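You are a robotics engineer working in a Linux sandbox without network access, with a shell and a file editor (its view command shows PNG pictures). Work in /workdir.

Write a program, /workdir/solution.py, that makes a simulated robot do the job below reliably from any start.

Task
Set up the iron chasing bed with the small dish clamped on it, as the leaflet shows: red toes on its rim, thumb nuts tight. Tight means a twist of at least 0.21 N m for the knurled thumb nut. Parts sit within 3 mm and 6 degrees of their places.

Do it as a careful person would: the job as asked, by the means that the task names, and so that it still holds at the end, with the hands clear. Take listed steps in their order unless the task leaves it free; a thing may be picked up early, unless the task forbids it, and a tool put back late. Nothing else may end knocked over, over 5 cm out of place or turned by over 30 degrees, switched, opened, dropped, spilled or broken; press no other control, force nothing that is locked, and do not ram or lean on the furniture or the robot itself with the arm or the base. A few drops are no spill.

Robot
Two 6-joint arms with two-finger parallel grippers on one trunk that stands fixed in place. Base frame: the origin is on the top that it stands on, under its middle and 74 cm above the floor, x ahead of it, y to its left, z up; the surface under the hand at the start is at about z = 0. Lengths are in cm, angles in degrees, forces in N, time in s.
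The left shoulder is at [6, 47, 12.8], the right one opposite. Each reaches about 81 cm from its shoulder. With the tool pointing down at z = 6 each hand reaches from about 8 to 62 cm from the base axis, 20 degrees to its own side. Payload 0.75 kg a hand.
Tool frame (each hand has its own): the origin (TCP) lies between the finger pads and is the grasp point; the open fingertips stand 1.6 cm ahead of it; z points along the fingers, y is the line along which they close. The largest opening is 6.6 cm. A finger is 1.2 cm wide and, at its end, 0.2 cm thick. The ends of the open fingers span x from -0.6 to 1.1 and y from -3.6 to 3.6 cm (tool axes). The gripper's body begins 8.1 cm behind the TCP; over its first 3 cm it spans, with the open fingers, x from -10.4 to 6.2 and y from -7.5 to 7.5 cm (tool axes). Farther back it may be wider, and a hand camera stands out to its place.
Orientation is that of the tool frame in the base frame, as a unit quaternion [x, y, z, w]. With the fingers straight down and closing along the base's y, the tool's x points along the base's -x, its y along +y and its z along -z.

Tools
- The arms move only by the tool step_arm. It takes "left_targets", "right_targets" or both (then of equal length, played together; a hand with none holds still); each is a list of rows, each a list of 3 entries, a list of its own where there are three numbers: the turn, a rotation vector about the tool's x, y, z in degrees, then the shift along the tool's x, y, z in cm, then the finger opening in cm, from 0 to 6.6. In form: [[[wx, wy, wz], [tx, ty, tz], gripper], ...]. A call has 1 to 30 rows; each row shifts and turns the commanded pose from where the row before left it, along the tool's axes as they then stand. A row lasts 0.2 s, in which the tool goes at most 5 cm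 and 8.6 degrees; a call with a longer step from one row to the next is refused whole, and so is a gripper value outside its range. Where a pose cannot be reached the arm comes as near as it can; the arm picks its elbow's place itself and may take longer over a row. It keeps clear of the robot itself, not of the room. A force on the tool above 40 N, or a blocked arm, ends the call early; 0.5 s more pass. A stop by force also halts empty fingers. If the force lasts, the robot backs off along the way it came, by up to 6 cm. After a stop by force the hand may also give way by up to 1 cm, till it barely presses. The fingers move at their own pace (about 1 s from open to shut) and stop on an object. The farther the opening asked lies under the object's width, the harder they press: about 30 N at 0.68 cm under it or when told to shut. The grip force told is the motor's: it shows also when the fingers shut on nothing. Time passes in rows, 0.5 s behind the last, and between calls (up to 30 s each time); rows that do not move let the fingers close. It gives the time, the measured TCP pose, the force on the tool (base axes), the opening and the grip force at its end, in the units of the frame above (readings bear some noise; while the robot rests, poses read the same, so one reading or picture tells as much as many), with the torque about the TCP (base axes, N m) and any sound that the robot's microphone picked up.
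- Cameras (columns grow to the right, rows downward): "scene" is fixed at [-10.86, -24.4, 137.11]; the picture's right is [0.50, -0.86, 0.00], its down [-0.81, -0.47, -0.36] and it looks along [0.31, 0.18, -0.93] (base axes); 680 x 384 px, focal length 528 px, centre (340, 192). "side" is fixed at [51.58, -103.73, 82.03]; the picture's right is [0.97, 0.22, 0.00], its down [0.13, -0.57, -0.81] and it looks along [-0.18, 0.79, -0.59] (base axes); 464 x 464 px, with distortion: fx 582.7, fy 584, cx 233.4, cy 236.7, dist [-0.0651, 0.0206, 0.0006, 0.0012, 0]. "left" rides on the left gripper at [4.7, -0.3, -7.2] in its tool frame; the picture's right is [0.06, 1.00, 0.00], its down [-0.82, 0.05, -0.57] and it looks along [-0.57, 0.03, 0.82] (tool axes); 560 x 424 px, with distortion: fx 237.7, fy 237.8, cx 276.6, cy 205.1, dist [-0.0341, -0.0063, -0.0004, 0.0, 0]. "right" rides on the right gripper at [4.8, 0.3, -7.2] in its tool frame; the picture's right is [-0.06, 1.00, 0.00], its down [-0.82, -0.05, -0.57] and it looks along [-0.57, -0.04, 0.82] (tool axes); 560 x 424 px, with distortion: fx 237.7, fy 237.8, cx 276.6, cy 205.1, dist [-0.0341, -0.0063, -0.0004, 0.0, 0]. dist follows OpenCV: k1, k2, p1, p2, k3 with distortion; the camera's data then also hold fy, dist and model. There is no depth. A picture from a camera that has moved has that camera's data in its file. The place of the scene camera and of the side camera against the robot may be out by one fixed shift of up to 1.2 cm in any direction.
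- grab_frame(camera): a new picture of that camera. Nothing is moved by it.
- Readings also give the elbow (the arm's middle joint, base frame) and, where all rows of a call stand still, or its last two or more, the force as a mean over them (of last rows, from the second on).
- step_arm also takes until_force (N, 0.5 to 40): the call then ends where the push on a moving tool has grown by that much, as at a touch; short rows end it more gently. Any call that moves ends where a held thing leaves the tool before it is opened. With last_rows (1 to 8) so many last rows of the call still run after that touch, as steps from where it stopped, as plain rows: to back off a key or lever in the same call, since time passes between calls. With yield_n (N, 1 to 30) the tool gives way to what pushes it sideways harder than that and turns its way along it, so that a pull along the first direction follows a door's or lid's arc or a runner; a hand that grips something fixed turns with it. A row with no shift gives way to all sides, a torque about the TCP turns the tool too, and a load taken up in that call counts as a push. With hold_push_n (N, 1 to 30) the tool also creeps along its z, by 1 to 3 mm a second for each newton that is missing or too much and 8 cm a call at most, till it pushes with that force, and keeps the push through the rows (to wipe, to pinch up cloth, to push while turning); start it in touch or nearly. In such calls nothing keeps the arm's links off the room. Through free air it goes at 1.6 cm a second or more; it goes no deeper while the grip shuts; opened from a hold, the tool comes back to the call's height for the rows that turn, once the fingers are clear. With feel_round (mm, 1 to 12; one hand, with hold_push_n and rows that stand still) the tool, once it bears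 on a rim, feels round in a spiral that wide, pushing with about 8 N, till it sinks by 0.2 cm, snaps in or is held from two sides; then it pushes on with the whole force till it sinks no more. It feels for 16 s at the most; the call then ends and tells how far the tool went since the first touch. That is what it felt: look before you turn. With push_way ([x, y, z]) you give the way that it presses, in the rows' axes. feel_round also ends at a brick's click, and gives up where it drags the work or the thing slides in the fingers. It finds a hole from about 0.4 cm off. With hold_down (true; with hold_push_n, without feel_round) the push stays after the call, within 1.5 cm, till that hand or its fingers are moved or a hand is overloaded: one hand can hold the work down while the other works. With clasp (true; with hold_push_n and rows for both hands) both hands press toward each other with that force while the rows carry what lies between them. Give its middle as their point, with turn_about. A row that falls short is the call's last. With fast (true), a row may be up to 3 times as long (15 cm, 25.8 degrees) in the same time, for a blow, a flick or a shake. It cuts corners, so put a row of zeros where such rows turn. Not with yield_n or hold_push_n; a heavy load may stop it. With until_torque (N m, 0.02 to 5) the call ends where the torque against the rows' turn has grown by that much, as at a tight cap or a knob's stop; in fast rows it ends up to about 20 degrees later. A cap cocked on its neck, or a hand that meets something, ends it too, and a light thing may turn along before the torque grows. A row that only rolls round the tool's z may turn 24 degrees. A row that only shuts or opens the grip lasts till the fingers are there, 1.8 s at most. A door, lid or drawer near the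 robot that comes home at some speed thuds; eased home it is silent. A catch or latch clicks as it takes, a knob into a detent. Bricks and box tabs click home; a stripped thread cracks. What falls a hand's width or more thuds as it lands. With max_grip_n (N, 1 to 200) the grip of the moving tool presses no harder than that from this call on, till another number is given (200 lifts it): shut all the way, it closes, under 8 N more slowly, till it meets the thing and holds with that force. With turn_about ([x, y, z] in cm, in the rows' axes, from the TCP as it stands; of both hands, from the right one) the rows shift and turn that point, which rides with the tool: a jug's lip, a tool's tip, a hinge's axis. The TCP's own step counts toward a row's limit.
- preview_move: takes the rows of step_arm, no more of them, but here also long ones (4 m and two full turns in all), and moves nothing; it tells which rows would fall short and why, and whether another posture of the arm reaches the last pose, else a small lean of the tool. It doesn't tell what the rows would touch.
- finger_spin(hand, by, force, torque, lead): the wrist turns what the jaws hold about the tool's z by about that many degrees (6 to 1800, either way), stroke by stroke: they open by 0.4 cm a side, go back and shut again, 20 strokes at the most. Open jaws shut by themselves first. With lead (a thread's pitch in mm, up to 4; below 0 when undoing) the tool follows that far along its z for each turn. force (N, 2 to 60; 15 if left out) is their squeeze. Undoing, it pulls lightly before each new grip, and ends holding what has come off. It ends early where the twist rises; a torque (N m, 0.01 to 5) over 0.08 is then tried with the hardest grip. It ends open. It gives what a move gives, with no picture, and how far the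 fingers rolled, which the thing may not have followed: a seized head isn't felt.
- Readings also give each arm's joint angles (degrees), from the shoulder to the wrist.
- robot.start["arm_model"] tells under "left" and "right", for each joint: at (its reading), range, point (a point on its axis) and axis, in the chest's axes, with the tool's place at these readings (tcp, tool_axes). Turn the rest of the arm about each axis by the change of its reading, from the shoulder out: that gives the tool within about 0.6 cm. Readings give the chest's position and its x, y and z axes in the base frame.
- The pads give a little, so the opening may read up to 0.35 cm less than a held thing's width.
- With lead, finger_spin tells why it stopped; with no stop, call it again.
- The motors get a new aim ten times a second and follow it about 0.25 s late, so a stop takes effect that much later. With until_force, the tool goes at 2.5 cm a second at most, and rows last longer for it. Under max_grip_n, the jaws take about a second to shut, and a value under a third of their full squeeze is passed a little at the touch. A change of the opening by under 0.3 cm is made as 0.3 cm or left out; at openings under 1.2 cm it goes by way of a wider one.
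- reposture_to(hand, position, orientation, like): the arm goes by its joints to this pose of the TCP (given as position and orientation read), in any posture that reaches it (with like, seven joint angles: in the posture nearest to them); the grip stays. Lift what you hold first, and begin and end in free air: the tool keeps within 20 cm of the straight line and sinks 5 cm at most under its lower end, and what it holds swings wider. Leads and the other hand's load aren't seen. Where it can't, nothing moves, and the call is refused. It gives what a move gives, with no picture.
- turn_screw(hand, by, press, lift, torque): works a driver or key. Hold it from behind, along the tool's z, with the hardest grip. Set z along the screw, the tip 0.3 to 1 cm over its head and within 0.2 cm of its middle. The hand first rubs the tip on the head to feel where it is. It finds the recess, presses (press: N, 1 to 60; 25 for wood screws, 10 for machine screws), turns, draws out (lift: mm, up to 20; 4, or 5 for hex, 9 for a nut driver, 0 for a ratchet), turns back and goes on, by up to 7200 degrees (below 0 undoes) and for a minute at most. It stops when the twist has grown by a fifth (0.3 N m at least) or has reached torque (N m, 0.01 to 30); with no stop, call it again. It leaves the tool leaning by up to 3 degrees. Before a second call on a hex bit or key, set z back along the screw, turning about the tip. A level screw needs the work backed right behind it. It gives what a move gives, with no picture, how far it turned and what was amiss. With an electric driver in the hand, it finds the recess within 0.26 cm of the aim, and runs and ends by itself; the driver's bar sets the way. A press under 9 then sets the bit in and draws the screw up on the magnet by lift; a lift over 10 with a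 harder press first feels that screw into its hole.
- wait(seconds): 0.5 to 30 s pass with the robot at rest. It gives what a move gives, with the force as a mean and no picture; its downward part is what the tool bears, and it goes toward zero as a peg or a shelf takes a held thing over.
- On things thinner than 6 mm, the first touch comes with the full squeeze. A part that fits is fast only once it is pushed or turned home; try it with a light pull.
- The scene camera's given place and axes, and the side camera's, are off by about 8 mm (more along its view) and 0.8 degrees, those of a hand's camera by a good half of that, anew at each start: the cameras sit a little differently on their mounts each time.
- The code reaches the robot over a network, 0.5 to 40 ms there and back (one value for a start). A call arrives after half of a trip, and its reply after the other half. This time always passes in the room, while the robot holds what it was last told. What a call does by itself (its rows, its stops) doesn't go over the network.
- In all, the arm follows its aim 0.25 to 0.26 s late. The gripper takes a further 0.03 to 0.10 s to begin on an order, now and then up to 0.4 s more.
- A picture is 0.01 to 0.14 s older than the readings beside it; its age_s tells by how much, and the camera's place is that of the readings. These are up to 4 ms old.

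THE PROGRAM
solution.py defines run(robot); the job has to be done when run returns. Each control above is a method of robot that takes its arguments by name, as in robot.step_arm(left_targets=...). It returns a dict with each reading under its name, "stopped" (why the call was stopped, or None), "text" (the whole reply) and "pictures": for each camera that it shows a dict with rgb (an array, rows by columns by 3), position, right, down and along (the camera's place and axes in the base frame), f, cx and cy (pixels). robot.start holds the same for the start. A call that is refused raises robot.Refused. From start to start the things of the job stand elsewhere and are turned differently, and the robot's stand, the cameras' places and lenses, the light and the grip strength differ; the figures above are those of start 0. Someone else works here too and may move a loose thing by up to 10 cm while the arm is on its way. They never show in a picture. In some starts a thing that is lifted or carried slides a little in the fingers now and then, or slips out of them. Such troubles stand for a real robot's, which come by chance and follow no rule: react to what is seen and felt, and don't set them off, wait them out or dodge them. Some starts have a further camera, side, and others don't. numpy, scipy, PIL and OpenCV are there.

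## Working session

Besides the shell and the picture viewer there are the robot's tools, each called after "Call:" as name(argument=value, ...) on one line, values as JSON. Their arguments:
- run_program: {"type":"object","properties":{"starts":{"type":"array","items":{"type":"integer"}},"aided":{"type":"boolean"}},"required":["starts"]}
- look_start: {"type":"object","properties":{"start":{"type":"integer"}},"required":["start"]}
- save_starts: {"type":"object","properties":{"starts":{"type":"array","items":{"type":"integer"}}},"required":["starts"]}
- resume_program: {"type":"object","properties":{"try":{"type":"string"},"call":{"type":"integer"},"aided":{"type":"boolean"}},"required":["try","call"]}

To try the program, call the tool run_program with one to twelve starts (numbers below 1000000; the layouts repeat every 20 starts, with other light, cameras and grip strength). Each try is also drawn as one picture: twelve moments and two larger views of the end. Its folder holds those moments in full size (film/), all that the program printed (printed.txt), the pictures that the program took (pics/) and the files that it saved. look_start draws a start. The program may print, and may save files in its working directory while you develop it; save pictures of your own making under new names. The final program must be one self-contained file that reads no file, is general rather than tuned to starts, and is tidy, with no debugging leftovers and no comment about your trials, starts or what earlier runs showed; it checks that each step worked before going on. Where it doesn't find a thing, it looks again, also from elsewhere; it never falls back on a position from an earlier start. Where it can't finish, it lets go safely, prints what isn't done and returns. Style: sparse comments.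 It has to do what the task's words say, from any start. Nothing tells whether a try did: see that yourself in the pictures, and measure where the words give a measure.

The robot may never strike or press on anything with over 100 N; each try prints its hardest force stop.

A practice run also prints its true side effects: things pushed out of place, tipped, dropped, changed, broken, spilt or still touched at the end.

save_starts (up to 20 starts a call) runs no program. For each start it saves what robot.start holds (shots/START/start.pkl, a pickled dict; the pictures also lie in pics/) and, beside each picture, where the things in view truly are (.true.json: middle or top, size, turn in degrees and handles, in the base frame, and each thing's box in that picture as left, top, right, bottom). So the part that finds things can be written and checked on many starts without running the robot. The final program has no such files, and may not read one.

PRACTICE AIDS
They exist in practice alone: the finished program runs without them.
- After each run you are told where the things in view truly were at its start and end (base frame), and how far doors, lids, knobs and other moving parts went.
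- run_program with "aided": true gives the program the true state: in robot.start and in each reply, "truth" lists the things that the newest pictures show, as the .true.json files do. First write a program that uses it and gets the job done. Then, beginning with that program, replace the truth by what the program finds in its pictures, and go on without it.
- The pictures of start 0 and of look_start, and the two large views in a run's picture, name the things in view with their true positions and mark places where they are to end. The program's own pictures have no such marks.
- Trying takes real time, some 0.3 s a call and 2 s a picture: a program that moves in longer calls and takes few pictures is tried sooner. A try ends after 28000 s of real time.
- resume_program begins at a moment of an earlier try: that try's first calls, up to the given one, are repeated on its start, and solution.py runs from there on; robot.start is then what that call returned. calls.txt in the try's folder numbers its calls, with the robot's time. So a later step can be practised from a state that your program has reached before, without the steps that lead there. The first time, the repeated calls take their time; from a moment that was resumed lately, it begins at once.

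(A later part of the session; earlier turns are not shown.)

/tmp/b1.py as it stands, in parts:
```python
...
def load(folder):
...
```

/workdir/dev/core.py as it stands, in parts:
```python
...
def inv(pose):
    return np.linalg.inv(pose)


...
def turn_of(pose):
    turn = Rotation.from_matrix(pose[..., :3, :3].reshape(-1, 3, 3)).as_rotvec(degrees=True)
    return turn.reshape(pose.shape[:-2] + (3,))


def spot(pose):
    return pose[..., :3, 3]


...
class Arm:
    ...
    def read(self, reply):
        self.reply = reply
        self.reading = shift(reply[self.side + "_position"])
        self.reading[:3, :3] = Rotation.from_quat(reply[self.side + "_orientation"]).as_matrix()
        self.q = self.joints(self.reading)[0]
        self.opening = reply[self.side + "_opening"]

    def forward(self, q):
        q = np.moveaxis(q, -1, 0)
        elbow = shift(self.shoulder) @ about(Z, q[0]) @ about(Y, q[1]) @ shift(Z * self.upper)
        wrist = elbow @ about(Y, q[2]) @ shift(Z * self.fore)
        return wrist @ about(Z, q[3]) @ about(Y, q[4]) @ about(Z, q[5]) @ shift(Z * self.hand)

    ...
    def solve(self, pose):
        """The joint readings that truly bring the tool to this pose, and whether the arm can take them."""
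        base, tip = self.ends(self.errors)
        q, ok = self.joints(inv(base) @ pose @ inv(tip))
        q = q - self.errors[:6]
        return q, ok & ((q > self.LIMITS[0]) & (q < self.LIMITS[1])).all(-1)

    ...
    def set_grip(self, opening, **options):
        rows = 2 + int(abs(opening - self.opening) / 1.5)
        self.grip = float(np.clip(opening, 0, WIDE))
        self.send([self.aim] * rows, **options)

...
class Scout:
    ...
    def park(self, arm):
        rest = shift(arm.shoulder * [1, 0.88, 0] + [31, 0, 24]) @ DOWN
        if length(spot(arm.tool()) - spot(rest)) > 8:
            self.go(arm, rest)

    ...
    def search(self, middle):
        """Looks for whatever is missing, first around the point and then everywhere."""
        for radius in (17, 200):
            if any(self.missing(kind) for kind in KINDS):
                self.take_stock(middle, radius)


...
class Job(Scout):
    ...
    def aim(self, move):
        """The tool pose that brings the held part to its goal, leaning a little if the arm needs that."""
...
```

Call:
run_program(starts=[313,316,302,306,333,307,308,310,311,312,314,318], aided=true)

```text
start 313: the program ran to its end; ended at 1330 s after 747 calls; force stops 0; side effects: none; picture: runs/022_start313/film.png
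truly, at the start (base frame, cm): iron chasing bed middle [29.0, 12.3, 4.7], turned 86.0 degrees; round steel stake middle [36.2, -19.3, 1.8], turned 33.0 degrees; wooden backing ring middle [38.8, -10.4, 1.8], turned -92.0 degrees; small scribed dish middle [36.0, 39.4, 2.0], turned -164.0 degrees; clamp pillar middle [19.0, 32.7, 2.8], turned -12.0 degrees; red-toed clamp finger middle [29.3, -13.2, 1.5], turned -45.0 degrees; clamp pillar middle [23.6, 38.0, 2.8], turned -152.0 degrees; red-toed clamp finger middle [30.5, -28.6, 1.1], turned 140.0 degrees; clamp pillar middle [18.1, 44.1, 2.8], turned -56.0 degrees; red-toed clamp finger middle [38.0, -28.3, 1.3], turned 55.0 degrees; knurled thumb nut middle [17.8, -26.4, 1.9], turned -17.0 degrees; knurled thumb nut middle [10.9, -8.5, 0.9], turned -148.0 degrees; knurled thumb nut middle [13.2, -18.4, 0.9], turned -175.0 degrees; beige felt board middle [30.9, 10.4, 0.5], turned -92.0 degrees; leaflet middle [59.3, 8.1, 13.3], turned -90.0 degrees
truly, at the end (base frame, cm): iron chasing bed middle [29.0, 12.4, 4.7], turned 86.0 degrees; round steel stake middle [29.0, 12.4, 3.6], turned 31.0 degrees; wooden backing ring middle [28.9, 12.4, 3.6], turned 56.0 degrees; small scribed dish middle [29.1, 12.4, 5.4], turned 172.0 degrees; clamp pillar middle [33.8, 19.3, 4.6], turned -59.0 degrees; red-toed clamp finger middle [34.1, 19.7, 6.9], turned 56.0 degrees; clamp pillar middle [20.5, 12.9, 4.6], turned -145.0 degrees; red-toed clamp finger middle [19.9, 13.1, 6.9], turned 176.0 degrees; clamp pillar middle [32.6, 4.8, 4.6], turned 33.0 degrees; red-toed clamp finger middle [32.9, 4.3, 6.9], turned -65.0 degrees; knurled thumb nut middle [32.6, 4.7, 8.2], turned -104.0 degrees; knurled thumb nut middle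 [33.8, 19.3, 8.2], turned -132.0 degrees; knurled thumb nut middle [20.6, 13.0, 8.2], turned -132.0 degrees; beige felt board middle [30.9, 10.4, 0.5], turned -92.0 degrees; leaflet middle [59.3, 8.1, 13.3], turned -90.0 degrees

start 316: the program ran to its end; ended at 1515 s after 876 calls; force stops 0; side effects: none; picture: runs/022_start316/film.png
truly, at the start (base frame, cm): iron chasing bed middle [36.0, 7.5, 4.7], turned -90.0 degrees; round steel stake middle [50.6, -21.9, 1.8], turned 34.0 degrees; wooden backing ring middle [44.5, -13.0, 1.8], turned -90.0 degrees; small scribed dish middle [42.1, 38.3, 2.0], turned -50.0 degrees; clamp pillar middle [24.8, 33.1, 2.8], turned 131.0 degrees; red-toed clamp finger middle [37.1, -11.4, 1.5], turned -86.0 degrees; clamp pillar middle [29.2, 37.3, 2.8], turned 76.0 degrees; red-toed clamp finger middle [40.3, -31.8, 0.5], turned -1.0 degrees; clamp pillar middle [19.5, 12.9, 1.8], turned -44.0 degrees; red-toed clamp finger middle [36.1, -25.8, 1.5], turned -88.0 degrees; knurled thumb nut middle [25.9, -21.2, 1.9], turned 66.0 degrees; knurled thumb nut middle [19.3, 4.8, 1.3], turned 73.0 degrees; knurled thumb nut middle [23.8, -27.4, 1.9], turned 31.0 degrees; beige felt board middle [36.0, 7.5, 0.5], turned -90.0 degrees; leaflet middle [64.3, 6.5, 13.3], turned -92.0 degrees
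truly, at the end (base frame, cm): iron chasing bed middle [36.1, 7.5, 4.7], turned -90.0 degrees; wooden backing ring middle [36.1, 7.4, 3.6], turned 59.0 degrees; small scribed dish middle [36.1, 7.4, 5.4], turned -82.0 degrees; clamp pillar middle [31.9, 14.8, 4.6], turned 112.0 degrees; red-toed clamp finger middle [45.1, 7.4, 6.9], turned 0.0 degrees; clamp pillar middle [31.8, 0.2, 4.6], turned -8.0 degrees; red-toed clamp finger middle [31.6, -0.3, 6.9], turned -120.0 degrees; clamp pillar middle [44.5, 7.4, 4.6], turned 7.0 degrees; red-toed clamp finger middle [31.7, 15.3, 6.9], turned 120.0 degrees; knurled thumb nut middle [31.9, 14.8, 8.2], turned 100.0 degrees; knurled thumb nut middle [44.5, 7.5, 8.2], turned 32.0 degrees; knurled thumb nut middle [31.9, 0.2, 8.2], turned 10.0 degrees; beige felt board middle [36.1, 7.5, 0.5], turned -90.0 degrees
the left arm cannot reach that far

start 302: the program ran to its end; ended at 1422 s after 808 calls; force stops 0; side effects: none; picture: runs/022_start302/film.png
truly, at the start (base frame, cm): iron chasing bed middle [31.0, 2.5, 4.7], turned -90.0 degrees; round steel stake middle [42.6, -36.5, 1.5], turned 67.0 degrees; wooden backing ring middle [39.5, -18.0, 1.8], turned -90.0 degrees; small scribed dish middle [27.3, 32.2, 2.0], turned -100.0 degrees; clamp pillar middle [14.4, 11.7, 1.8], turned 155.0 degrees; red-toed clamp finger middle [27.4, -20.0, 1.5], turned 163.0 degrees; clamp pillar middle [12.5, -1.6, 0.9], turned 94.0 degrees; red-toed clamp finger middle [46.9, -29.4, 0.9], turned -90.0 degrees; clamp pillar middle [14.6, 25.9, 1.8], turned 95.0 degrees; red-toed clamp finger middle [32.5, -29.0, 1.5], turned 88.0 degrees; knurled thumb nut middle [19.7, -22.6, 1.9], turned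 105.0 degrees; knurled thumb nut middle [18.1, -36.9, 1.3], turned 179.0 degrees; knurled thumb nut middle [12.8, -15.5, 0.9], turned 62.0 degrees; beige felt board middle [31.0, 2.5, 0.5], turned -90.0 degrees; leaflet middle [57.9, 4.0, 13.3], turned -90.0 degrees
truly, at the end (base frame, cm): iron chasing bed middle [31.0, 2.6, 4.7], turned -90.0 degrees; wooden backing ring middle [31.0, 2.6, 3.6], turned -70.0 degrees; small scribed dish middle [31.0, 2.6, 5.4], turned -137.0 degrees; clamp pillar middle [39.5, 2.5, 4.6], turned -154.0 degrees; red-toed clamp finger middle [40.0, 2.7, 6.9], turned 0.0 degrees; clamp pillar middle [26.8, -4.7, 4.6], turned 112.0 degrees; red-toed clamp finger middle [26.6, -5.2, 6.9], turned -120.0 degrees; clamp pillar middle [26.7, 9.9, 4.6], turned 97.0 degrees; red-toed clamp finger middle [26.5, 10.4, 6.9], turned 119.0 degrees; knurled thumb nut middle [39.5, 2.6, 8.2], turned 68.0 degrees; knurled thumb nut middle [26.8, -4.7, 8.2], turned -143.0 degrees; knurled thumb nut middle [26.8, 9.9, 8.2], turned 36.0 degrees
the pillar is no longer where it was | the right arm would run into the robot | the right arm would run into the robot

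start 306: the program ran to its end; ended at 1348 s after 774 calls; force stops 0; side effects: none; picture: runs/022_start306/film.png
truly, at the start (base frame, cm): iron chasing bed middle [36.3, 10.0, 4.7], turned -91.0 degrees; round steel stake middle [49.3, -21.3, 1.8], turned 128.0 degrees; wooden backing ring middle [44.3, -10.7, 1.8], turned -91.0 degrees; small scribed dish middle [42.9, 44.6, 2.0], turned 112.0 degrees; clamp pillar middle [30.1, 46.3, 2.8], turned -42.0 degrees; red-toed clamp finger middle [35.1, -13.6, 1.5], turned -53.0 degrees; clamp pillar middle [22.5, 45.0, 2.8], turned 5.0 degrees; red-toed clamp finger middle [37.0, -26.0, 1.5], turned -165.0 degrees; clamp pillar middle [26.0, 43.9, 2.8], turned -92.0 degrees; red-toed clamp finger middle [41.9, -19.1, 1.5], turned 167.0 degrees; knurled thumb nut middle [20.0, 4.4, 1.0], turned 68.0 degrees; knurled thumb nut middle [25.2, -27.2, 1.9], turned -179.0 degrees; knurled thumb nut middle [27.4, -21.1, 1.9], turned -91.0 degrees; beige felt board middle [36.3, 10.0, 0.5], turned -91.0 degrees; leaflet middle [64.5, 5.1, 13.3], turned -90.0 degrees
truly, at the end (base frame, cm): iron chasing bed middle [36.2, 10.0, 4.7], turned -91.0 degrees; round steel stake middle [36.2, 10.1, 3.6], turned -169.0 degrees; wooden backing ring middle [36.3, 10.1, 3.6], turned 22.0 degrees; small scribed dish middle [36.2, 10.0, 5.4], turned 118.0 degrees; clamp pillar middle [32.2, 17.4, 4.6], turned -89.0 degrees; red-toed clamp finger middle [45.3, 9.8, 6.9], turned -2.0 degrees; clamp pillar middle [31.8, 2.8, 4.6], turned -83.0 degrees; red-toed clamp finger middle [31.5, 2.4, 6.9], turned -121.0 degrees; clamp pillar middle [44.6, 9.9, 4.6], turned -99.0 degrees; red-toed clamp finger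 middle [31.9, 17.9, 6.9], turned 118.0 degrees; knurled thumb nut middle [44.6, 9.8, 8.2], turned 23.0 degrees; knurled thumb nut middle [31.8, 2.8, 8.2], turned 154.0 degrees; knurled thumb nut middle [32.2, 17.5, 8.2], turned -34.0 degrees; beige felt board middle [36.2, 10.0, 0.5], turned -91.0 degrees

start 333: the program ran to its end; ended at 1290 s after 732 calls; force stops 0; side effects: none; picture: runs/022_start333/film.png
truly, at the start (base frame, cm): iron chasing bed middle [29.0, 12.3, 4.7], turned 86.0 degrees; round steel stake middle [36.2, -19.3, 1.8], turned 33.0 degrees; wooden backing ring middle [38.8, -10.4, 1.8], turned -92.0 degrees; small scribed dish middle [36.0, 39.4, 2.0], turned -164.0 degrees; clamp pillar middle [19.0, 32.7, 2.8], turned -12.0 degrees; red-toed clamp finger middle [29.3, -13.2, 1.5], turned -45.0 degrees; clamp pillar middle [23.6, 38.0, 2.8], turned -152.0 degrees; red-toed clamp finger middle [30.5, -28.6, 1.1], turned 140.0 degrees; clamp pillar middle [18.1, 44.1, 2.8], turned -56.0 degrees; red-toed clamp finger middle [38.0, -28.3, 1.3], turned 55.0 degrees; knurled thumb nut middle [17.8, -26.4, 1.9], turned -17.0 degrees; knurled thumb nut middle [10.9, -8.5, 0.9], turned -148.0 degrees; knurled thumb nut middle [13.2, -18.4, 0.9], turned -175.0 degrees; leaflet middle [59.3, 8.1, 13.3], turned -90.0 degrees; beige felt board middle [30.9, 10.4, 0.5], turned -92.0 degrees
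truly, at the end (base frame, cm): iron chasing bed middle [28.9, 12.4, 4.7], turned 86.0 degrees; round steel stake middle [28.9, 12.4, 3.6], turned 39.0 degrees; wooden backing ring middle [28.9, 12.4, 3.6], turned 139.0 degrees; small scribed dish middle [28.9, 12.4, 5.4], turned 150.0 degrees; clamp pillar middle [33.7, 19.4, 4.6], turned -57.0 degrees; red-toed clamp finger middle [34.0, 19.7, 6.9], turned 55.0 degrees; clamp pillar middle [20.4, 13.1, 4.6], turned -147.0 degrees; red-toed clamp finger middle [19.9, 13.1, 6.9], turned 176.0 degrees; clamp pillar middle [32.6, 4.8, 4.6], turned 18.0 degrees; red-toed clamp finger middle [32.8, 4.3, 6.9], turned -65.0 degrees; knurled thumb nut middle [32.6, 4.8, 8.2], turned -85.0 degrees; knurled thumb nut middle [33.7, 19.4, 8.2], turned -132.0 degrees; knurled thumb nut middle [20.5, 13.1, 8.2], turned -129.0 degrees; beige felt board middle [30.9, 10.4, 0.5], turned -92.0 degrees; leaflet middle [59.3, 8.1, 13.3], turned -90.0 degrees

start 307: the program ran to its end; ended at 1145 s after 659 calls; force stops 0; side effects: none; picture: runs/022_start307/film.png
truly, at the start (base frame, cm): iron chasing bed middle [31.0, 2.5, 4.7], turned -90.0 degrees; round steel stake middle [43.9, -26.6, 1.8], turned 67.0 degrees; wooden backing ring middle [39.5, -18.0, 1.8], turned -90.0 degrees; small scribed dish middle [31.5, 31.6, 2.0], turned 33.0 degrees; clamp pillar middle [18.7, 26.5, 2.8], turned 145.0 degrees; red-toed clamp finger middle [27.5, -21.3, 1.5], turned -167.0 degrees; clamp pillar middle [19.0, 37.3, 2.8], turned -107.0 degrees; red-toed clamp finger middle [42.0, -36.2, 1.3], turned -103.0 degrees; clamp pillar middle [13.1, 24.4, 1.8], turned -166.0 degrees; red-toed clamp finger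 middle [31.6, -29.7, 1.5], turned 123.0 degrees; knurled thumb nut middle [14.4, -9.4, 0.9], turned -26.0 degrees; knurled thumb nut middle [15.0, -1.1, 1.0], turned 110.0 degrees; knurled thumb nut middle [24.0, -29.7, 1.9], turned 21.0 degrees; beige felt board middle [31.0, 2.5, 0.5], turned -90.0 degrees; leaflet middle [59.3, 0.6, 13.3], turned -90.0 degrees
truly, at the end (base frame, cm): iron chasing bed middle [31.0, 2.6, 4.7], turned -90.0 degrees; round steel stake middle [31.0, 2.6, 3.6], turned 102.0 degrees; wooden backing ring middle [31.1, 2.6, 3.6], turned -65.0 degrees; small scribed dish middle [30.9, 2.6, 5.4], turned -5.0 degrees; clamp pillar middle [39.4, 2.5, 4.6], turned 113.0 degrees; red-toed clamp finger middle [40.0, 2.6, 6.9], turned 0.0 degrees; clamp pillar middle [26.8, -4.7, 4.6], turned -25.0 degrees; red-toed clamp finger middle [26.5, -5.2, 6.9], turned -120.0 degrees; clamp pillar middle [26.8, 9.8, 4.6], turned -174.0 degrees; red-toed clamp finger middle [26.5, 10.4, 6.9], turned 120.0 degrees; knurled thumb nut middle [26.8, 9.9, 8.2], turned -77.0 degrees; knurled thumb nut middle [39.4, 2.6, 8.2], turned 159.0 degrees; knurled thumb nut middle [26.8, -4.8, 8.2], turned 20.0 degrees

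start 308: the program ran to its end; ended at 1367 s after 925 calls; force stops 0; side effects: none; picture: runs/022_start308/film.png
truly, at the start (base frame, cm): iron chasing bed middle [31.1, 4.2, 4.7], turned -89.0 degrees; round steel stake middle [45.0, -28.6, 1.8], turned 18.0 degrees; wooden backing ring middle [39.9, -16.2, 1.8], turned -89.0 degrees; small scribed dish middle [36.6, 39.2, 2.0], turned -129.0 degrees; clamp pillar middle [25.3, 25.2, 2.8], turned -23.0 degrees; red-toed clamp finger middle [35.2, -33.6, 1.5], turned -145.0 degrees; clamp pillar middle [23.1, 39.7, 2.8], turned 1.0 degrees; red-toed clamp finger middle [27.5, -25.1, 1.5], turned -51.0 degrees; clamp pillar middle [12.5, 14.7, 1.8], turned -40.0 degrees; red-toed clamp finger middle [31.5, -14.5, 1.5], turned -73.0 degrees; knurled thumb nut middle [16.8, -35.1, 1.0], turned -5.0 degrees; knurled thumb nut middle [22.4, -15.2, 1.9], turned 52.0 degrees; knurled thumb nut middle [24.5, -31.6, 1.9], turned 27.0 degrees; beige felt board middle [31.1, 4.2, 0.5], turned -89.0 degrees; leaflet middle [58.8, 1.8, 13.3], turned -90.0 degrees
truly, at the end (base frame, cm): iron chasing bed middle [31.1, 4.2, 4.7], turned -89.0 degrees; round steel stake middle [28.6, 9.8, 3.6], turned 64.0 degrees; wooden backing ring middle [31.2, 4.4, 4.4], turned 131.0 degrees; small scribed dish middle [36.6, 39.2, 2.0], turned -129.0 degrees; clamp pillar middle [25.4, 25.3, 2.8], turned -23.0 degrees; red-toed clamp finger middle [35.2, -33.5, 1.5], turned -145.0 degrees; clamp pillar middle [23.2, 39.7, 2.8], turned 1.0 degrees; red-toed clamp finger middle [27.6, -25.0, 1.5], turned -51.0 degrees; clamp pillar middle [12.5, 14.7, 1.8], turned -40.0 degrees; red-toed clamp finger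 middle [31.5, -14.5, 1.5], turned -73.0 degrees; knurled thumb nut middle [16.8, -35.1, 1.0], turned -5.0 degrees; knurled thumb nut middle [22.4, -15.2, 1.9], turned 52.0 degrees; knurled thumb nut middle [24.5, -31.6, 1.9], turned 27.0 degrees; beige felt board middle [31.1, 4.2, 0.5], turned -89.0 degrees
FAKE BED MOVE | the bed is not where it was | the ring does not go onto its seat | the ring does not go onto its seat | the ring does not sit right | the ring does not sit right | the ring does not sit right | the ring does not sit right | the ring does not sit right | the ring does not sit right | NOT FINISHED a ring could not be put in place

start 310: the program ran to its end; ended at 1377 s after 826 calls; force stops 0; side effects: none; picture: runs/022_start310/film.png
truly, at the start (base frame, cm): iron chasing bed middle [31.0, 2.5, 4.7], turned -90.0 degrees; round steel stake middle [28.9, -13.3, 1.8], turned -88.0 degrees; wooden backing ring middle [39.5, -18.0, 1.8], turned -90.0 degrees; small scribed dish middle [32.9, 31.2, 2.0], turned 140.0 degrees; clamp pillar middle [13.1, 12.6, 1.8], turned 126.0 degrees; red-toed clamp finger middle [36.6, -35.8, 1.3], turned -155.0 degrees; clamp pillar middle [12.7, 18.8, 1.8], turned 107.0 degrees; red-toed clamp finger middle [36.7, -29.0, 1.5], turned 151.0 degrees; clamp pillar middle [16.4, 32.9, 2.8], turned 23.0 degrees; red-toed clamp finger middle [47.2, -26.5, 1.1], turned -136.0 degrees; knurled thumb nut middle [16.9, -19.6, 1.9], turned -44.0 degrees; knurled thumb nut middle [13.7, -29.8, 0.9], turned 63.0 degrees; knurled thumb nut middle [13.8, -6.1, 0.9], turned 31.0 degrees; beige felt board middle [31.0, 2.5, 0.5], turned -90.0 degrees; leaflet middle [58.8, 4.3, 13.3], turned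 -90.0 degrees
truly, at the end (base frame, cm): iron chasing bed middle [30.9, 2.6, 4.7], turned -90.0 degrees; round steel stake middle [30.9, 2.6, 3.6], turned -88.0 degrees; wooden backing ring middle [31.0, 2.5, 3.6], turned -73.0 degrees; small scribed dish middle [31.0, 2.5, 5.4], turned 125.0 degrees; clamp pillar middle [39.4, 2.5, 4.6], turned -172.0 degrees; red-toed clamp finger middle [26.4, -5.2, 6.9], turned -120.0 degrees; clamp pillar middle [26.7, 9.8, 4.6], turned 123.0 degrees; red-toed clamp finger middle [26.5, 10.5, 6.9], turned 120.0 degrees; clamp pillar middle [26.7, -4.8, 4.6], turned 96.0 degrees; red-toed clamp finger middle [39.9, 2.5, 6.9], turned 1.0 degrees; knurled thumb nut middle [26.7, 9.9, 8.2], turned -61.0 degrees; knurled thumb nut middle [26.7, -4.8, 8.2], turned 71.0 degrees; knurled thumb nut middle [39.4, 2.6, 8.2], turned -3.0 degrees
the ring has moved

start 311: the program ran to its end; ended at 1296 s after 741 calls; force stops 0; side effects: none; picture: runs/022_start311/film.png
truly, at the start (base frame, cm): iron chasing bed middle [36.6, 11.5, 4.7], turned -89.0 degrees; round steel stake middle [51.0, -24.7, 1.8], turned -29.0 degrees; wooden backing ring middle [45.5, -8.8, 1.8], turned -89.0 degrees; small scribed dish middle [40.6, 42.9, 2.0], turned -64.0 degrees; clamp pillar middle [25.0, 32.1, 2.8], turned 146.0 degrees; red-toed clamp finger middle [34.4, -6.5, 1.5], turned -179.0 degrees; clamp pillar middle [18.6, 26.4, 0.9], turned 91.0 degrees; red-toed clamp finger middle [40.7, -19.1, 1.5], turned 152.0 degrees; clamp pillar middle [19.1, 14.2, 1.8], turned -32.0 degrees; red-toed clamp finger middle [38.5, -25.9, 1.5], turned -14.0 degrees; knurled thumb nut middle [15.6, -23.4, 0.9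], turned 93.0 degrees; knurled thumb nut middle [22.4, -12.4, 1.9], turned -179.0 degrees; knurled thumb nut middle [20.8, 4.5, 1.0], turned -60.0 degrees; beige felt board middle [36.6, 11.5, 0.5], turned -89.0 degrees; leaflet middle [64.4, 8.1, 13.3], turned -91.0 degrees
truly, at the end (base frame, cm): iron chasing bed middle [36.6, 11.5, 4.7], turned -89.0 degrees; round steel stake middle [36.6, 11.5, 3.6], turned -79.0 degrees; wooden backing ring middle [36.7, 11.5, 3.6], turned 123.0 degrees; small scribed dish middle [36.6, 11.4, 5.4], turned -93.0 degrees; clamp pillar middle [32.3, 18.8, 4.6], turned 160.0 degrees; red-toed clamp finger middle [45.6, 11.7, 6.9], turned 1.0 degrees; clamp pillar middle [32.5, 4.1, 4.6], turned 26.0 degrees; red-toed clamp finger middle [32.0, 19.2, 6.9], turned 121.0 degrees; clamp pillar middle [45.1, 11.6, 4.6], turned 25.0 degrees; red-toed clamp finger middle [32.2, 3.7, 6.9], turned -119.0 degrees; knurled thumb nut middle [32.5, 4.1, 8.2], turned 116.0 degrees; knurled thumb nut middle [32.3, 18.8, 8.2], turned -167.0 degrees; knurled thumb nut middle [45.1, 11.7, 8.2], turned -93.0 degrees; beige felt board middle [36.6, 11.5, 0.5], turned -89.0 degrees

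start 312: the program ran to its end; ended at 1394 s after 781 calls; force stops 0; side effects: none; picture: runs/022_start312/film.png
truly, at the start (base frame, cm): iron chasing bed middle [35.3, 12.5, 4.7], turned -90.0 degrees; round steel stake middle [35.5, -11.7, 1.8], turned -155.0 degrees; wooden backing ring middle [46.0, -9.4, 1.8], turned 103.0 degrees; small scribed dish middle [38.1, 36.7, 2.0], turned -171.0 degrees; clamp pillar middle [15.5, 18.4, 1.8], turned -62.0 degrees; red-toed clamp finger middle [47.1, -20.4, 1.5], turned 168.0 degrees; clamp pillar middle [24.2, 28.2, 2.8], turned 37.0 degrees; red-toed clamp finger middle [35.1, -24.4, 1.5], turned 39.0 degrees; clamp pillar middle [24.2, 45.4, 2.8], turned -73.0 degrees; red-toed clamp finger middle [45.5, -26.3, 1.2], turned -130.0 degrees; knurled thumb nut middle [21.6, -5.9, 1.9], turned 49.0 degrees; knurled thumb nut middle [27.8, -29.8, 0.9], turned 69.0 degrees; knurled thumb nut middle [16.5, -21.0, 0.9], turned 110.0 degrees; beige felt board middle [35.3, 12.5, 0.5], turned -90.0 degrees; leaflet middle [64.7, 2.3, 13.3], turned -90.0 degrees
truly, at the end (base frame, cm): iron chasing bed middle [35.2, 12.5, 4.7], turned -90.0 degrees; round steel stake middle [35.2, 12.5, 3.6], turned -122.0 degrees; wooden backing ring middle [35.3, 12.5, 3.6], turned 168.0 degrees; small scribed dish middle [35.2, 12.4, 5.4], turned 171.0 degrees; clamp pillar middle [31.1, 19.8, 4.6], turned -38.0 degrees; red-toed clamp finger middle [44.2, 12.4, 6.9], turned -1.0 degrees; clamp pillar middle [43.7, 12.4, 4.6], turned 68.0 degrees; red-toed clamp finger middle [30.9, 20.3, 6.9], turned 120.0 degrees; clamp pillar middle [31.0, 5.2, 4.6], turned -153.0 degrees; red-toed clamp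 finger middle [30.8, 4.8, 6.9], turned -121.0 degrees; knurled thumb nut middle [43.7, 12.5, 8.2], turned 43.0 degrees; knurled thumb nut middle [31.0, 5.2, 8.2], turned 33.0 degrees; knurled thumb nut middle [31.0, 19.8, 8.2], turned 149.0 degrees; beige felt board middle [35.3, 12.5, 0.5], turned -90.0 degrees
the pillar is no longer where it was

start 314: the program ran to its end; ended at 1234 s after 714 calls; force stops 0; side effects: none; picture: runs/022_start314/film.png
truly, at the start (base frame, cm): iron chasing bed middle [31.6, 2.3, 4.7], turned -89.0 degrees; round steel stake middle [30.1, -33.7, 1.8], turned 103.0 degrees; wooden backing ring middle [40.3, -18.1, 1.8], turned -89.0 degrees; small scribed dish middle [32.9, 32.0, 2.0], turned -110.0 degrees; clamp pillar middle [12.5, 17.6, 1.8], turned -45.0 degrees; red-toed clamp finger middle [29.2, -15.7, 1.5], turned -179.0 degrees; clamp pillar middle [17.8, 31.8, 2.8], turned 127.0 degrees; red-toed clamp finger middle [44.6, -35.5, 1.5], turned 21.0 degrees; clamp pillar middle [11.7, 22.5, 1.8], turned 53.0 degrees; red-toed clamp finger middle [29.4, -28.7, 1.5], turned -179.0 degrees; knurled thumb nut middle [15.6, -14.9, 1.0], turned 118.0 degrees; knurled thumb nut middle [13.5, -2.2, 0.9], turned -12.0 degrees; knurled thumb nut middle [20.6, -22.9, 1.9], turned 25.0 degrees; beige felt board middle [31.6, 2.3, 0.5], turned -89.0 degrees; leaflet middle [59.4, -1.6, 13.3], turned -89.0 degrees
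truly, at the end (base frame, cm): iron chasing bed middle [31.6, 2.4, 4.7], turned -89.0 degrees; round steel stake middle [31.6, 2.4, 3.6], turned 138.0 degrees; wooden backing ring middle [31.7, 2.4, 3.6], turned -61.0 degrees; small scribed dish middle [31.8, 2.4, 5.4], turned -159.0 degrees; clamp pillar middle [40.1, 2.4, 4.6], turned -8.0 degrees; red-toed clamp finger middle [40.7, 2.5, 6.9], turned 0.0 degrees; clamp pillar middle [27.5, -5.1, 4.6], turned -139.0 degrees; red-toed clamp finger middle [27.3, -5.5, 6.9], turned -119.0 degrees; clamp pillar middle [27.4, 9.6, 4.6], turned 71.0 degrees; red-toed clamp finger middle [27.1, 10.2, 6.9], turned 121.0 degrees; knurled thumb nut middle [27.3, 9.6, 8.2], turned -19.0 degrees; knurled thumb nut middle [40.1, 2.4, 8.2], turned 33.0 degrees; knurled thumb nut middle [27.5, -5.0, 8.2], turned 26.0 degrees

start 318: the program ran to its end; ended at 1275 s after 727 calls; force stops 0; side effects: none; picture: runs/022_start318/film.png
truly, at the start (base frame, cm): iron chasing bed middle [35.1, 7.5, 4.7], turned -168.0 degrees; round steel stake middle [40.6, -24.5, 1.8], turned 46.0 degrees; wooden backing ring middle [44.7, -13.1, 1.8], turned -90.0 degrees; small scribed dish middle [39.9, 34.4, 2.0], turned 84.0 degrees; clamp pillar middle [16.1, 21.4, 1.8], turned -99.0 degrees; red-toed clamp finger middle [32.9, -22.4, 1.5], turned -137.0 degrees; clamp pillar middle [22.0, 34.1, 2.8], turned -4.0 degrees; red-toed clamp finger middle [33.6, -30.5, 1.5], turned -179.0 degrees; clamp pillar middle [18.7, 27.2, 1.8], turned 3.0 degrees; red-toed clamp finger middle [49.4, -31.0, 1.3], turned 114.0 degrees; knurled thumb nut middle [16.9, -3.3, 0.9], turned -46.0 degrees; knurled thumb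 nut middle [20.0, -16.1, 1.0], turned -137.0 degrees; knurled thumb nut middle [16.8, -28.1, 0.9], turned 28.0 degrees; beige felt board middle [36.2, 7.4, 0.5], turned -90.0 degrees; leaflet middle [64.6, 5.0, 13.3], turned -90.0 degrees
truly, at the end (base frame, cm): iron chasing bed middle [35.0, 7.5, 4.7], turned -168.0 degrees; round steel stake middle [35.0, 7.6, 3.6], turned 88.0 degrees; small scribed dish middle [35.0, 7.5, 5.4], turned 62.0 degrees; clamp pillar middle [41.3, 13.1, 4.6], turned -129.0 degrees; red-toed clamp finger middle [41.6, 13.6, 6.9], turned 42.0 degrees; clamp pillar middle [36.8, -0.8, 4.6], turned 97.0 degrees; red-toed clamp finger middle [26.5, 10.2, 6.9], turned 162.0 degrees; clamp pillar middle [27.0, 10.0, 4.6], turned 20.0 degrees; red-toed clamp finger middle [37.0, -1.2, 6.9], turned -78.0 degrees; knurled thumb nut middle [41.3, 13.2, 8.2], turned -40.0 degrees; knurled thumb nut middle [27.0, 10.1, 8.2], turned -89.0 degrees; knurled thumb nut middle [36.8, -0.7, 8.2], turned -65.0 degrees; beige felt board middle [36.1, 7.4, 0.5], turned -90.0 degrees
the stake is no longer where it was
```

```bash
cd /workdir; sed -n '/== 0 call/,/== 1 call/p' runs/022_start308/log.txt | cut -c1-170 | head -50; sed -n '/== 1 call/,$p' runs/022_start308/log.txt | grep -E "check_bed|misplacement|^the" | cut -c1-150 | head -14
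```

```text
== 0 call 104 cpu 19
FAKE BED MOVE
  112 lie_of stake [ 45.01 -28.23   1.8 ] sh 0.44 T[-3.42 -7.53  0.  ] tilt 1/0
  112 choose stake right cost 1.4 final True open 6.0 tilt 10->10 from [ 45.01 -28.23   1.8 ] to [27.92  8.44  3.6 ] q [68. 60. 37.  0. 74. -6.]
  115 refit sh 0.51 d [ 0.04 -0.   -0.08]
  119 pick held 4.3 F 26.9
  122 in_hand sh 0.43 d [-0.   -0.01  0.12] [ 0.2 -0.9 -0. ] op 4.3 T[ 3.84 -3.16 -0.09] tilt 0/1
  122 refit sh 0.01 d [ 0.01 -0.01 -0.01]
  123 slide miss [ 0.15 -0.02  0.1 ] z 6.72
  126 settle miss [-0.04  0.02  0.06]
  127 slide miss [ 0.03 -0.04 -0.04] z 5.38
  128 slide miss [0.06 0.06 0.22] z 5.01
  129 in_hand sh 0.36 d [0.   0.01 0.  ] [-0.2 -0.8  0. ] op 4.3 T[ 3.83 -3.21 -0.11] tilt 1/0
  129 refit sh 0.00 d [0. 0. 0.]
  132 refit sh 0.01 d [-0.02  0.02  0.04]
  132 misplacement 1 off [0.08 0.11 0.03] turn 1.2 sh 0.41 seat-T[ 3.78 -3.28 -0.  ] tilt 0/0
== 1 call 132 cpu 21
the bed is not where it was
  167 check_bed [31.03  4.55  2.8 ] [0.   0.   1.12]
the ring does not go onto its seat
  349 check_bed [31.03  4.55  2.8 ] [0.   0.   1.12]
the ring does not go onto its seat
  511 check_bed [31.03  4.55  2.8 ] [0.   0.   1.12]
  543 misplacement 1 off [0.24 0.25 0.14] turn 3.2 sh 0.34 seat-T[-0.2 -0.2 -0.9] tilt 0/12
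  549 misplacement 2 off [0.34 0.29 0.05] turn 2.3 sh 0.30 seat-T[-0.2 -0.2 -0.9] tilt 0/12
the ring does not sit right
  558 check_bed [31.03  4.55  2.8 ] [0.   0.   1.12]
  577 misplacement 1 off [0.13 0.27 0.86] turn 13.0 sh 0.73 seat-T[-0.2 -0.2 -0.9] tilt 0/12
  583 misplacement 2 off [0.19 0.24 0.95] turn 12.4 sh 0.61 seat-T[-0.2 -0.2 -0.9] tilt 0/12
  600 misplacement 1 off [-0.07 -0.04  0.43] turn 3.5 sh 0.32 seat-T[ 0.1  0.  -0.9] tilt 0/12
  606 misplacement 2 off [-0.08 -0.03  0.96] turn 11.8 sh 0.65 seat-T[ 0.1  0.  -0.9] tilt 0/12
```

```bash
cd /workdir; grep -B8 -A3 "cannot reach" runs/022_start316/log.txt | cut -c1-190; grep -E "#|stand_off|run into" runs/022_start302/log.txt | cut -c1-170 | awk '{$2=""; print}' | uniq -c | cut -c1-150 | head -30; grep -c "#" runs/022_*/log.txt | tr '\n' ' '
```

```text
  479 refit sh 0.58 d [-0.    0.02 -0.02]
  480 slide miss [-0.05 -0.08 -0.03] z 10.42
  484 settle miss [ 0.02 -0.04 -0.02]
  485 slide miss [ 0.2  -0.29  0.91] z 10.16
  486 slide miss [-0.    0.03  0.05] z 10.71
  487 in_hand sh 0.63 d [ 0.03  0.   -0.09] [ 0.1  2.5 -0.1] op 1.91 T[-0.05 -0.02 -0.11] tilt 4/3
  487 refit sh 0.61 d [-0.    0.02 -0.02]
  488 slide miss [-0.04  0.07  0.17] z 11.68
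the left arm cannot reach that far
  506 refit sh 0.48 d [ 0.01 -0.03 -0.03]
  506 refit sh 0.48 d [-0.49  0.47 -0.03]
  506 refit sh 0.48 d [-0.99 -1.03 -0.03]
      1 #  stopped in row 5 (left hand): the torque grew by the amount asked; the commanded pose is now the measured one
      1 #  stopped in row 4 (left hand): the torque grew by the amount asked; the commanded pose is now the measured one
      5 #  right hand would fall short: row 28, 29, 30 (row 28: the arm would meet the robot's body; short by 0.7 cm and 0.0 degrees; no clear posture
      1 the  arm would run into the robot
      5 #  right hand would fall short: row 28, 30 (row 28: the arm would meet the robot's body; short by 0.7 cm and 0.0 degrees; no clear posture rea
      1 the  arm would run into the robot
      1 #  stopped in row 25 (right hand): the torque grew by the amount asked; the commanded pose is now the measured on
runs/022_start302/log.txt:13 runs/022_start306/log.txt:3 runs/022_start307/log.txt:3 runs/022_start308/log.txt:0 runs/022_start310/log.txt:3 runs/022_start311/log.txt:3 runs/022_start312/log.txt:3 runs/022_start313/log.txt:3 runs/022_start314/log.txt:3 runs/022_start316/log.txt:3 runs/022_start318/log.txt:3 runs/022_start333/log.txt:3 
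```

```bash
cd /workdir; grep -B22 "cannot reach" runs/022_start316/log.txt | head -16 | cut -c1-170; cat > /tmp/d1.py <<'EOF'
import pickle,glob,re,numpy as np
np.set_printoptions(precision=2,suppress=True,linewidth=190)
R=[]
for f in sorted(glob.glob('/workdir/runs/018_*')+glob.glob('/workdir/runs/022_*')+glob.glob('/workdir/runs/016_*')):
    L=pickle.load(open(f+'/log.pkl','rb')); S=L['states']
    if '11' not in S: continue
    def diff(a,b):
        out=[]
        for p in L['pics']:
            T={t['name'].split()[-1]:np.array(t['centre'][:2]) for t in p['truth'] or []}
            if a<=p['n']<=b and 'dish' in T and 'bed' in T: out.append(T['dish']-T['bed'])
        return out
    off=[l for l in open(f+'/log.txt').read().split('== 6 call')[0].split('\n') if 'misplacement' in l and int(l.split()[0])>S['5']['n']]
    m=np.array(re.search(r'off \[([^\]]*)\]',off[-1])[1].split(),float)[:2]
    a,b,c=diff(S['6']['n']-6,S['6']['n'])[-1],diff(S['6']['n'],S['9']['n'])[-1],diff(S['9']['n'],1e9)[-1]
    R.append(np.r_[m,a,b,c,len(off)])
R=np.array(R); print(len(R),'cols: measured, true after centring, after fingers, at end, n')
print('mean',R.mean(0)); print('rms ',np.sqrt((R**2).mean(0)))
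print('true-meas mean',(R[:,2:4]-R[:,:2]).mean(0),'sd',(R[:,2:4]-R[:,:2]).std(0),' end-after sd',(R[:,6:8]-R[:,2:4]).std(0),(R[:,6:8]-R[:,2:4]).mean(0))
print(R[np.argsort(-np.hypot(R[:,6],R[:,7]))[:6]])
EOF
python3 /tmp/d1.py
cat dev/core.py > solution.py; cat >> solution.py <<'EOF'


def run(robot):
    import pickle
    job = Job(robot); D = [d for d in pickle.load(open("/workdir/runs/021_start0/map.pkl", "rb")) if d["base"] and d["poses"][0, 2, 3] < 6][:120]
    for arm in job.arms:
        job.park(arm)
    res = []
    for now, asked in ((6.6, 6.6), (6.6, 1.5), (1.5, 1.5)):
        for arm in job.arms:
            arm.set_grip(now)
        res.append([])
        for d in D:
            arm = getattr(job, d["side"]); q = arm.solve(d["poses"])[0]
            allp = np.vstack([arm.aim[None], arm.forward(arm.q + np.linspace(0, 1, 5)[1:-1, None] * (q[0] - arm.q)), d["poses"]])
            m = re.search(r"\(row (\d+)", robot.preview_move(**{arm.side + "_targets": [[turn_of(st).tolist(), spot(st).tolist(), asked] for st in inv(allp[:-1]) @ allp[1:]]})["text"])
            res[-1].append(int(m[1]) if m else 31)
    res = np.array(res)
    print("asked shut", np.unique(res[1] - res[0], return_counts=True), "really shut", np.unique(res[2] - res[0], return_counts=True))
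EOF
```

```text
  439 refit sh 0.77 d [-0.02  0.08 -0.14]
  443 pick held 1.91 F 32.9
  446 in_hand sh 0.70 d [-0.04 -0.    0.03] [0.1 0.5 0. ] op 1.91 T[-0.16  0.47  0.09] tilt 1/1
  458 lie_of clamp finger [15.1  -4.84  0.5 ] sh 0.78 T[-0.01  0.1  -0.  ] tilt 1/0
  458 choose clamp finger left cost 2.2 final True open 3.6 tilt 10->10 from [15.1  -4.84  0.5 ] to [31.62 15.17  6.85] q [ -49.   19.   99.   -4.   54. -167.]
  461 refit sh 0.83 d [ 0.01 -0.07 -0.24]
  468 pick held 1.91 F 33.3
  472 in_hand sh 0.58 d [-0.14 -0.01  0.02] [ 0.3 -0.6  0.1] op 1.91 T[-0.15  0.07 -0.17] tilt 1/1
  472 refit sh 0.58 d [ 0.01  0.04 -0.01]
  473 slide miss [0.08 0.11 0.09] z 10.78
  476 settle miss [ 0.01 -0.01  0.12]
  477 slide miss [-0.05 -0.05  0.67] z 10.17
  478 slide miss [-0.06 -0.04 -0.01] z 10.66
  479 in_hand sh 0.60 d [-0.01  0.    0.03] [-0.  -1.7  0.1] op 1.91 T[-0.18 -0.02 -0.18] tilt 1/1
  479 refit sh 0.58 d [-0.    0.02 -0.02]
  480 slide miss [-0.05 -0.08 -0.03] z 10.42
28 cols: measured, true after centring, after fingers, at end, n
mean [ 0.   -0.02  0.01 -0.02  0.01 -0.02  0.02 -0.02  2.  ]
rms  [0.07 0.07 0.08 0.09 0.08 0.09 0.08 0.07 2.2 ]
true-meas mean [ 0.01 -0.  ] sd [0.07 0.07]  end-after sd [0.06 0.06] [ 0.01 -0.  ]
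[[ 0.1  -0.08  0.2  -0.1   0.2  -0.1   0.2  -0.1   2.  ]
 [ 0.1  -0.01  0.1   0.1   0.1   0.    0.2   0.    1.  ]
 [-0.13 -0.11 -0.1   0.   -0.1   0.   -0.1  -0.1   4.  ]
 [ 0.08  0.03  0.1   0.    0.1   0.    0.1  -0.1   2.  ]
 [-0.05 -0.09 -0.1  -0.2  -0.1  -0.2  -0.1  -0.1   1.  ]
 [ 0.06  0.1   0.1   0.1   0.1   0.1   0.1   0.1   1.  ]]
```

Call:
run_program(starts=[0], aided=true)

```text
start 0: the program ran to its end; ended at 19 s after 372 calls; force stops 0; side effects: none; picture: runs/023_start0/film.png
truly, at the start (base frame, cm): iron chasing bed middle [36.0, 2.5, 4.7], turned -90.0 degrees; round steel stake middle [36.2, -28.8, 1.8], turned -45.0 degrees; wooden backing ring middle [44.5, -18.0, 1.8], turned -90.0 degrees; small scribed dish middle [40.9, 30.8, 2.0], turned -119.0 degrees; clamp pillar middle [18.1, 16.9, 1.8], turned -146.0 degrees; red-toed clamp finger middle [47.6, -29.9, 1.5], turned 161.0 degrees; clamp pillar middle [17.4, -3.4, 0.9], turned 91.0 degrees; red-toed clamp finger middle [43.5, -35.3, 1.5], turned 160.0 degrees; clamp pillar middle [24.3, 31.1, 2.8], turned 25.0 degrees; red-toed clamp finger middle [33.3, -21.3, 1.5], turned 165.0 degrees; knurled thumb nut middle [25.6, -19.1, 1.9], turned 165.0 degrees; knurled thumb nut middle [19.6, -33.5, 0.9], turned 129.0 degrees; knurled thumb nut middle [26.4, -24.4, 1.9], turned 82.0 degrees; beige felt board middle [36.0, 2.5, 0.5], turned -90.0 degrees; leaflet middle [62.8, 4.0, 13.3], turned -91.0 degrees
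truly, at the end (base frame, cm): iron chasing bed middle [36.0, 2.5, 4.7], turned -90.0 degrees; round steel stake middle [36.2, -28.8, 1.8], turned -45.0 degrees; wooden backing ring middle [44.5, -18.0, 1.8], turned -90.0 degrees; small scribed dish middle [40.9, 30.8, 2.0], turned -119.0 degrees; clamp pillar middle [18.1, 16.9, 1.8], turned -146.0 degrees; red-toed clamp finger middle [47.6, -29.9, 1.5], turned 161.0 degrees; clamp pillar middle [17.4, -3.4, 0.9], turned 91.0 degrees; red-toed clamp finger middle [43.5, -35.3, 1.5], turned 160.0 degrees; clamp pillar middle [24.3, 31.1, 2.8], turned 25.0 degrees; red-toed clamp finger middle [33.3, -21.3, 1.5], turned 165.0 degrees; knurled thumb nut middle [25.6, -19.1, 1.9], turned 165.0 degrees; knurled thumb nut middle [19.6, -33.5, 0.9], turned 129.0 degrees; knurled thumb nut middle [26.4, -24.4, 1.9], turned 82.0 degrees
asked shut (array([-1,  0]), array([  2, 118])) really shut (array([-1,  0,  1,  2,  3,  4,  5]), array([ 6, 27,  9, 11, 25, 36,  6]))
```

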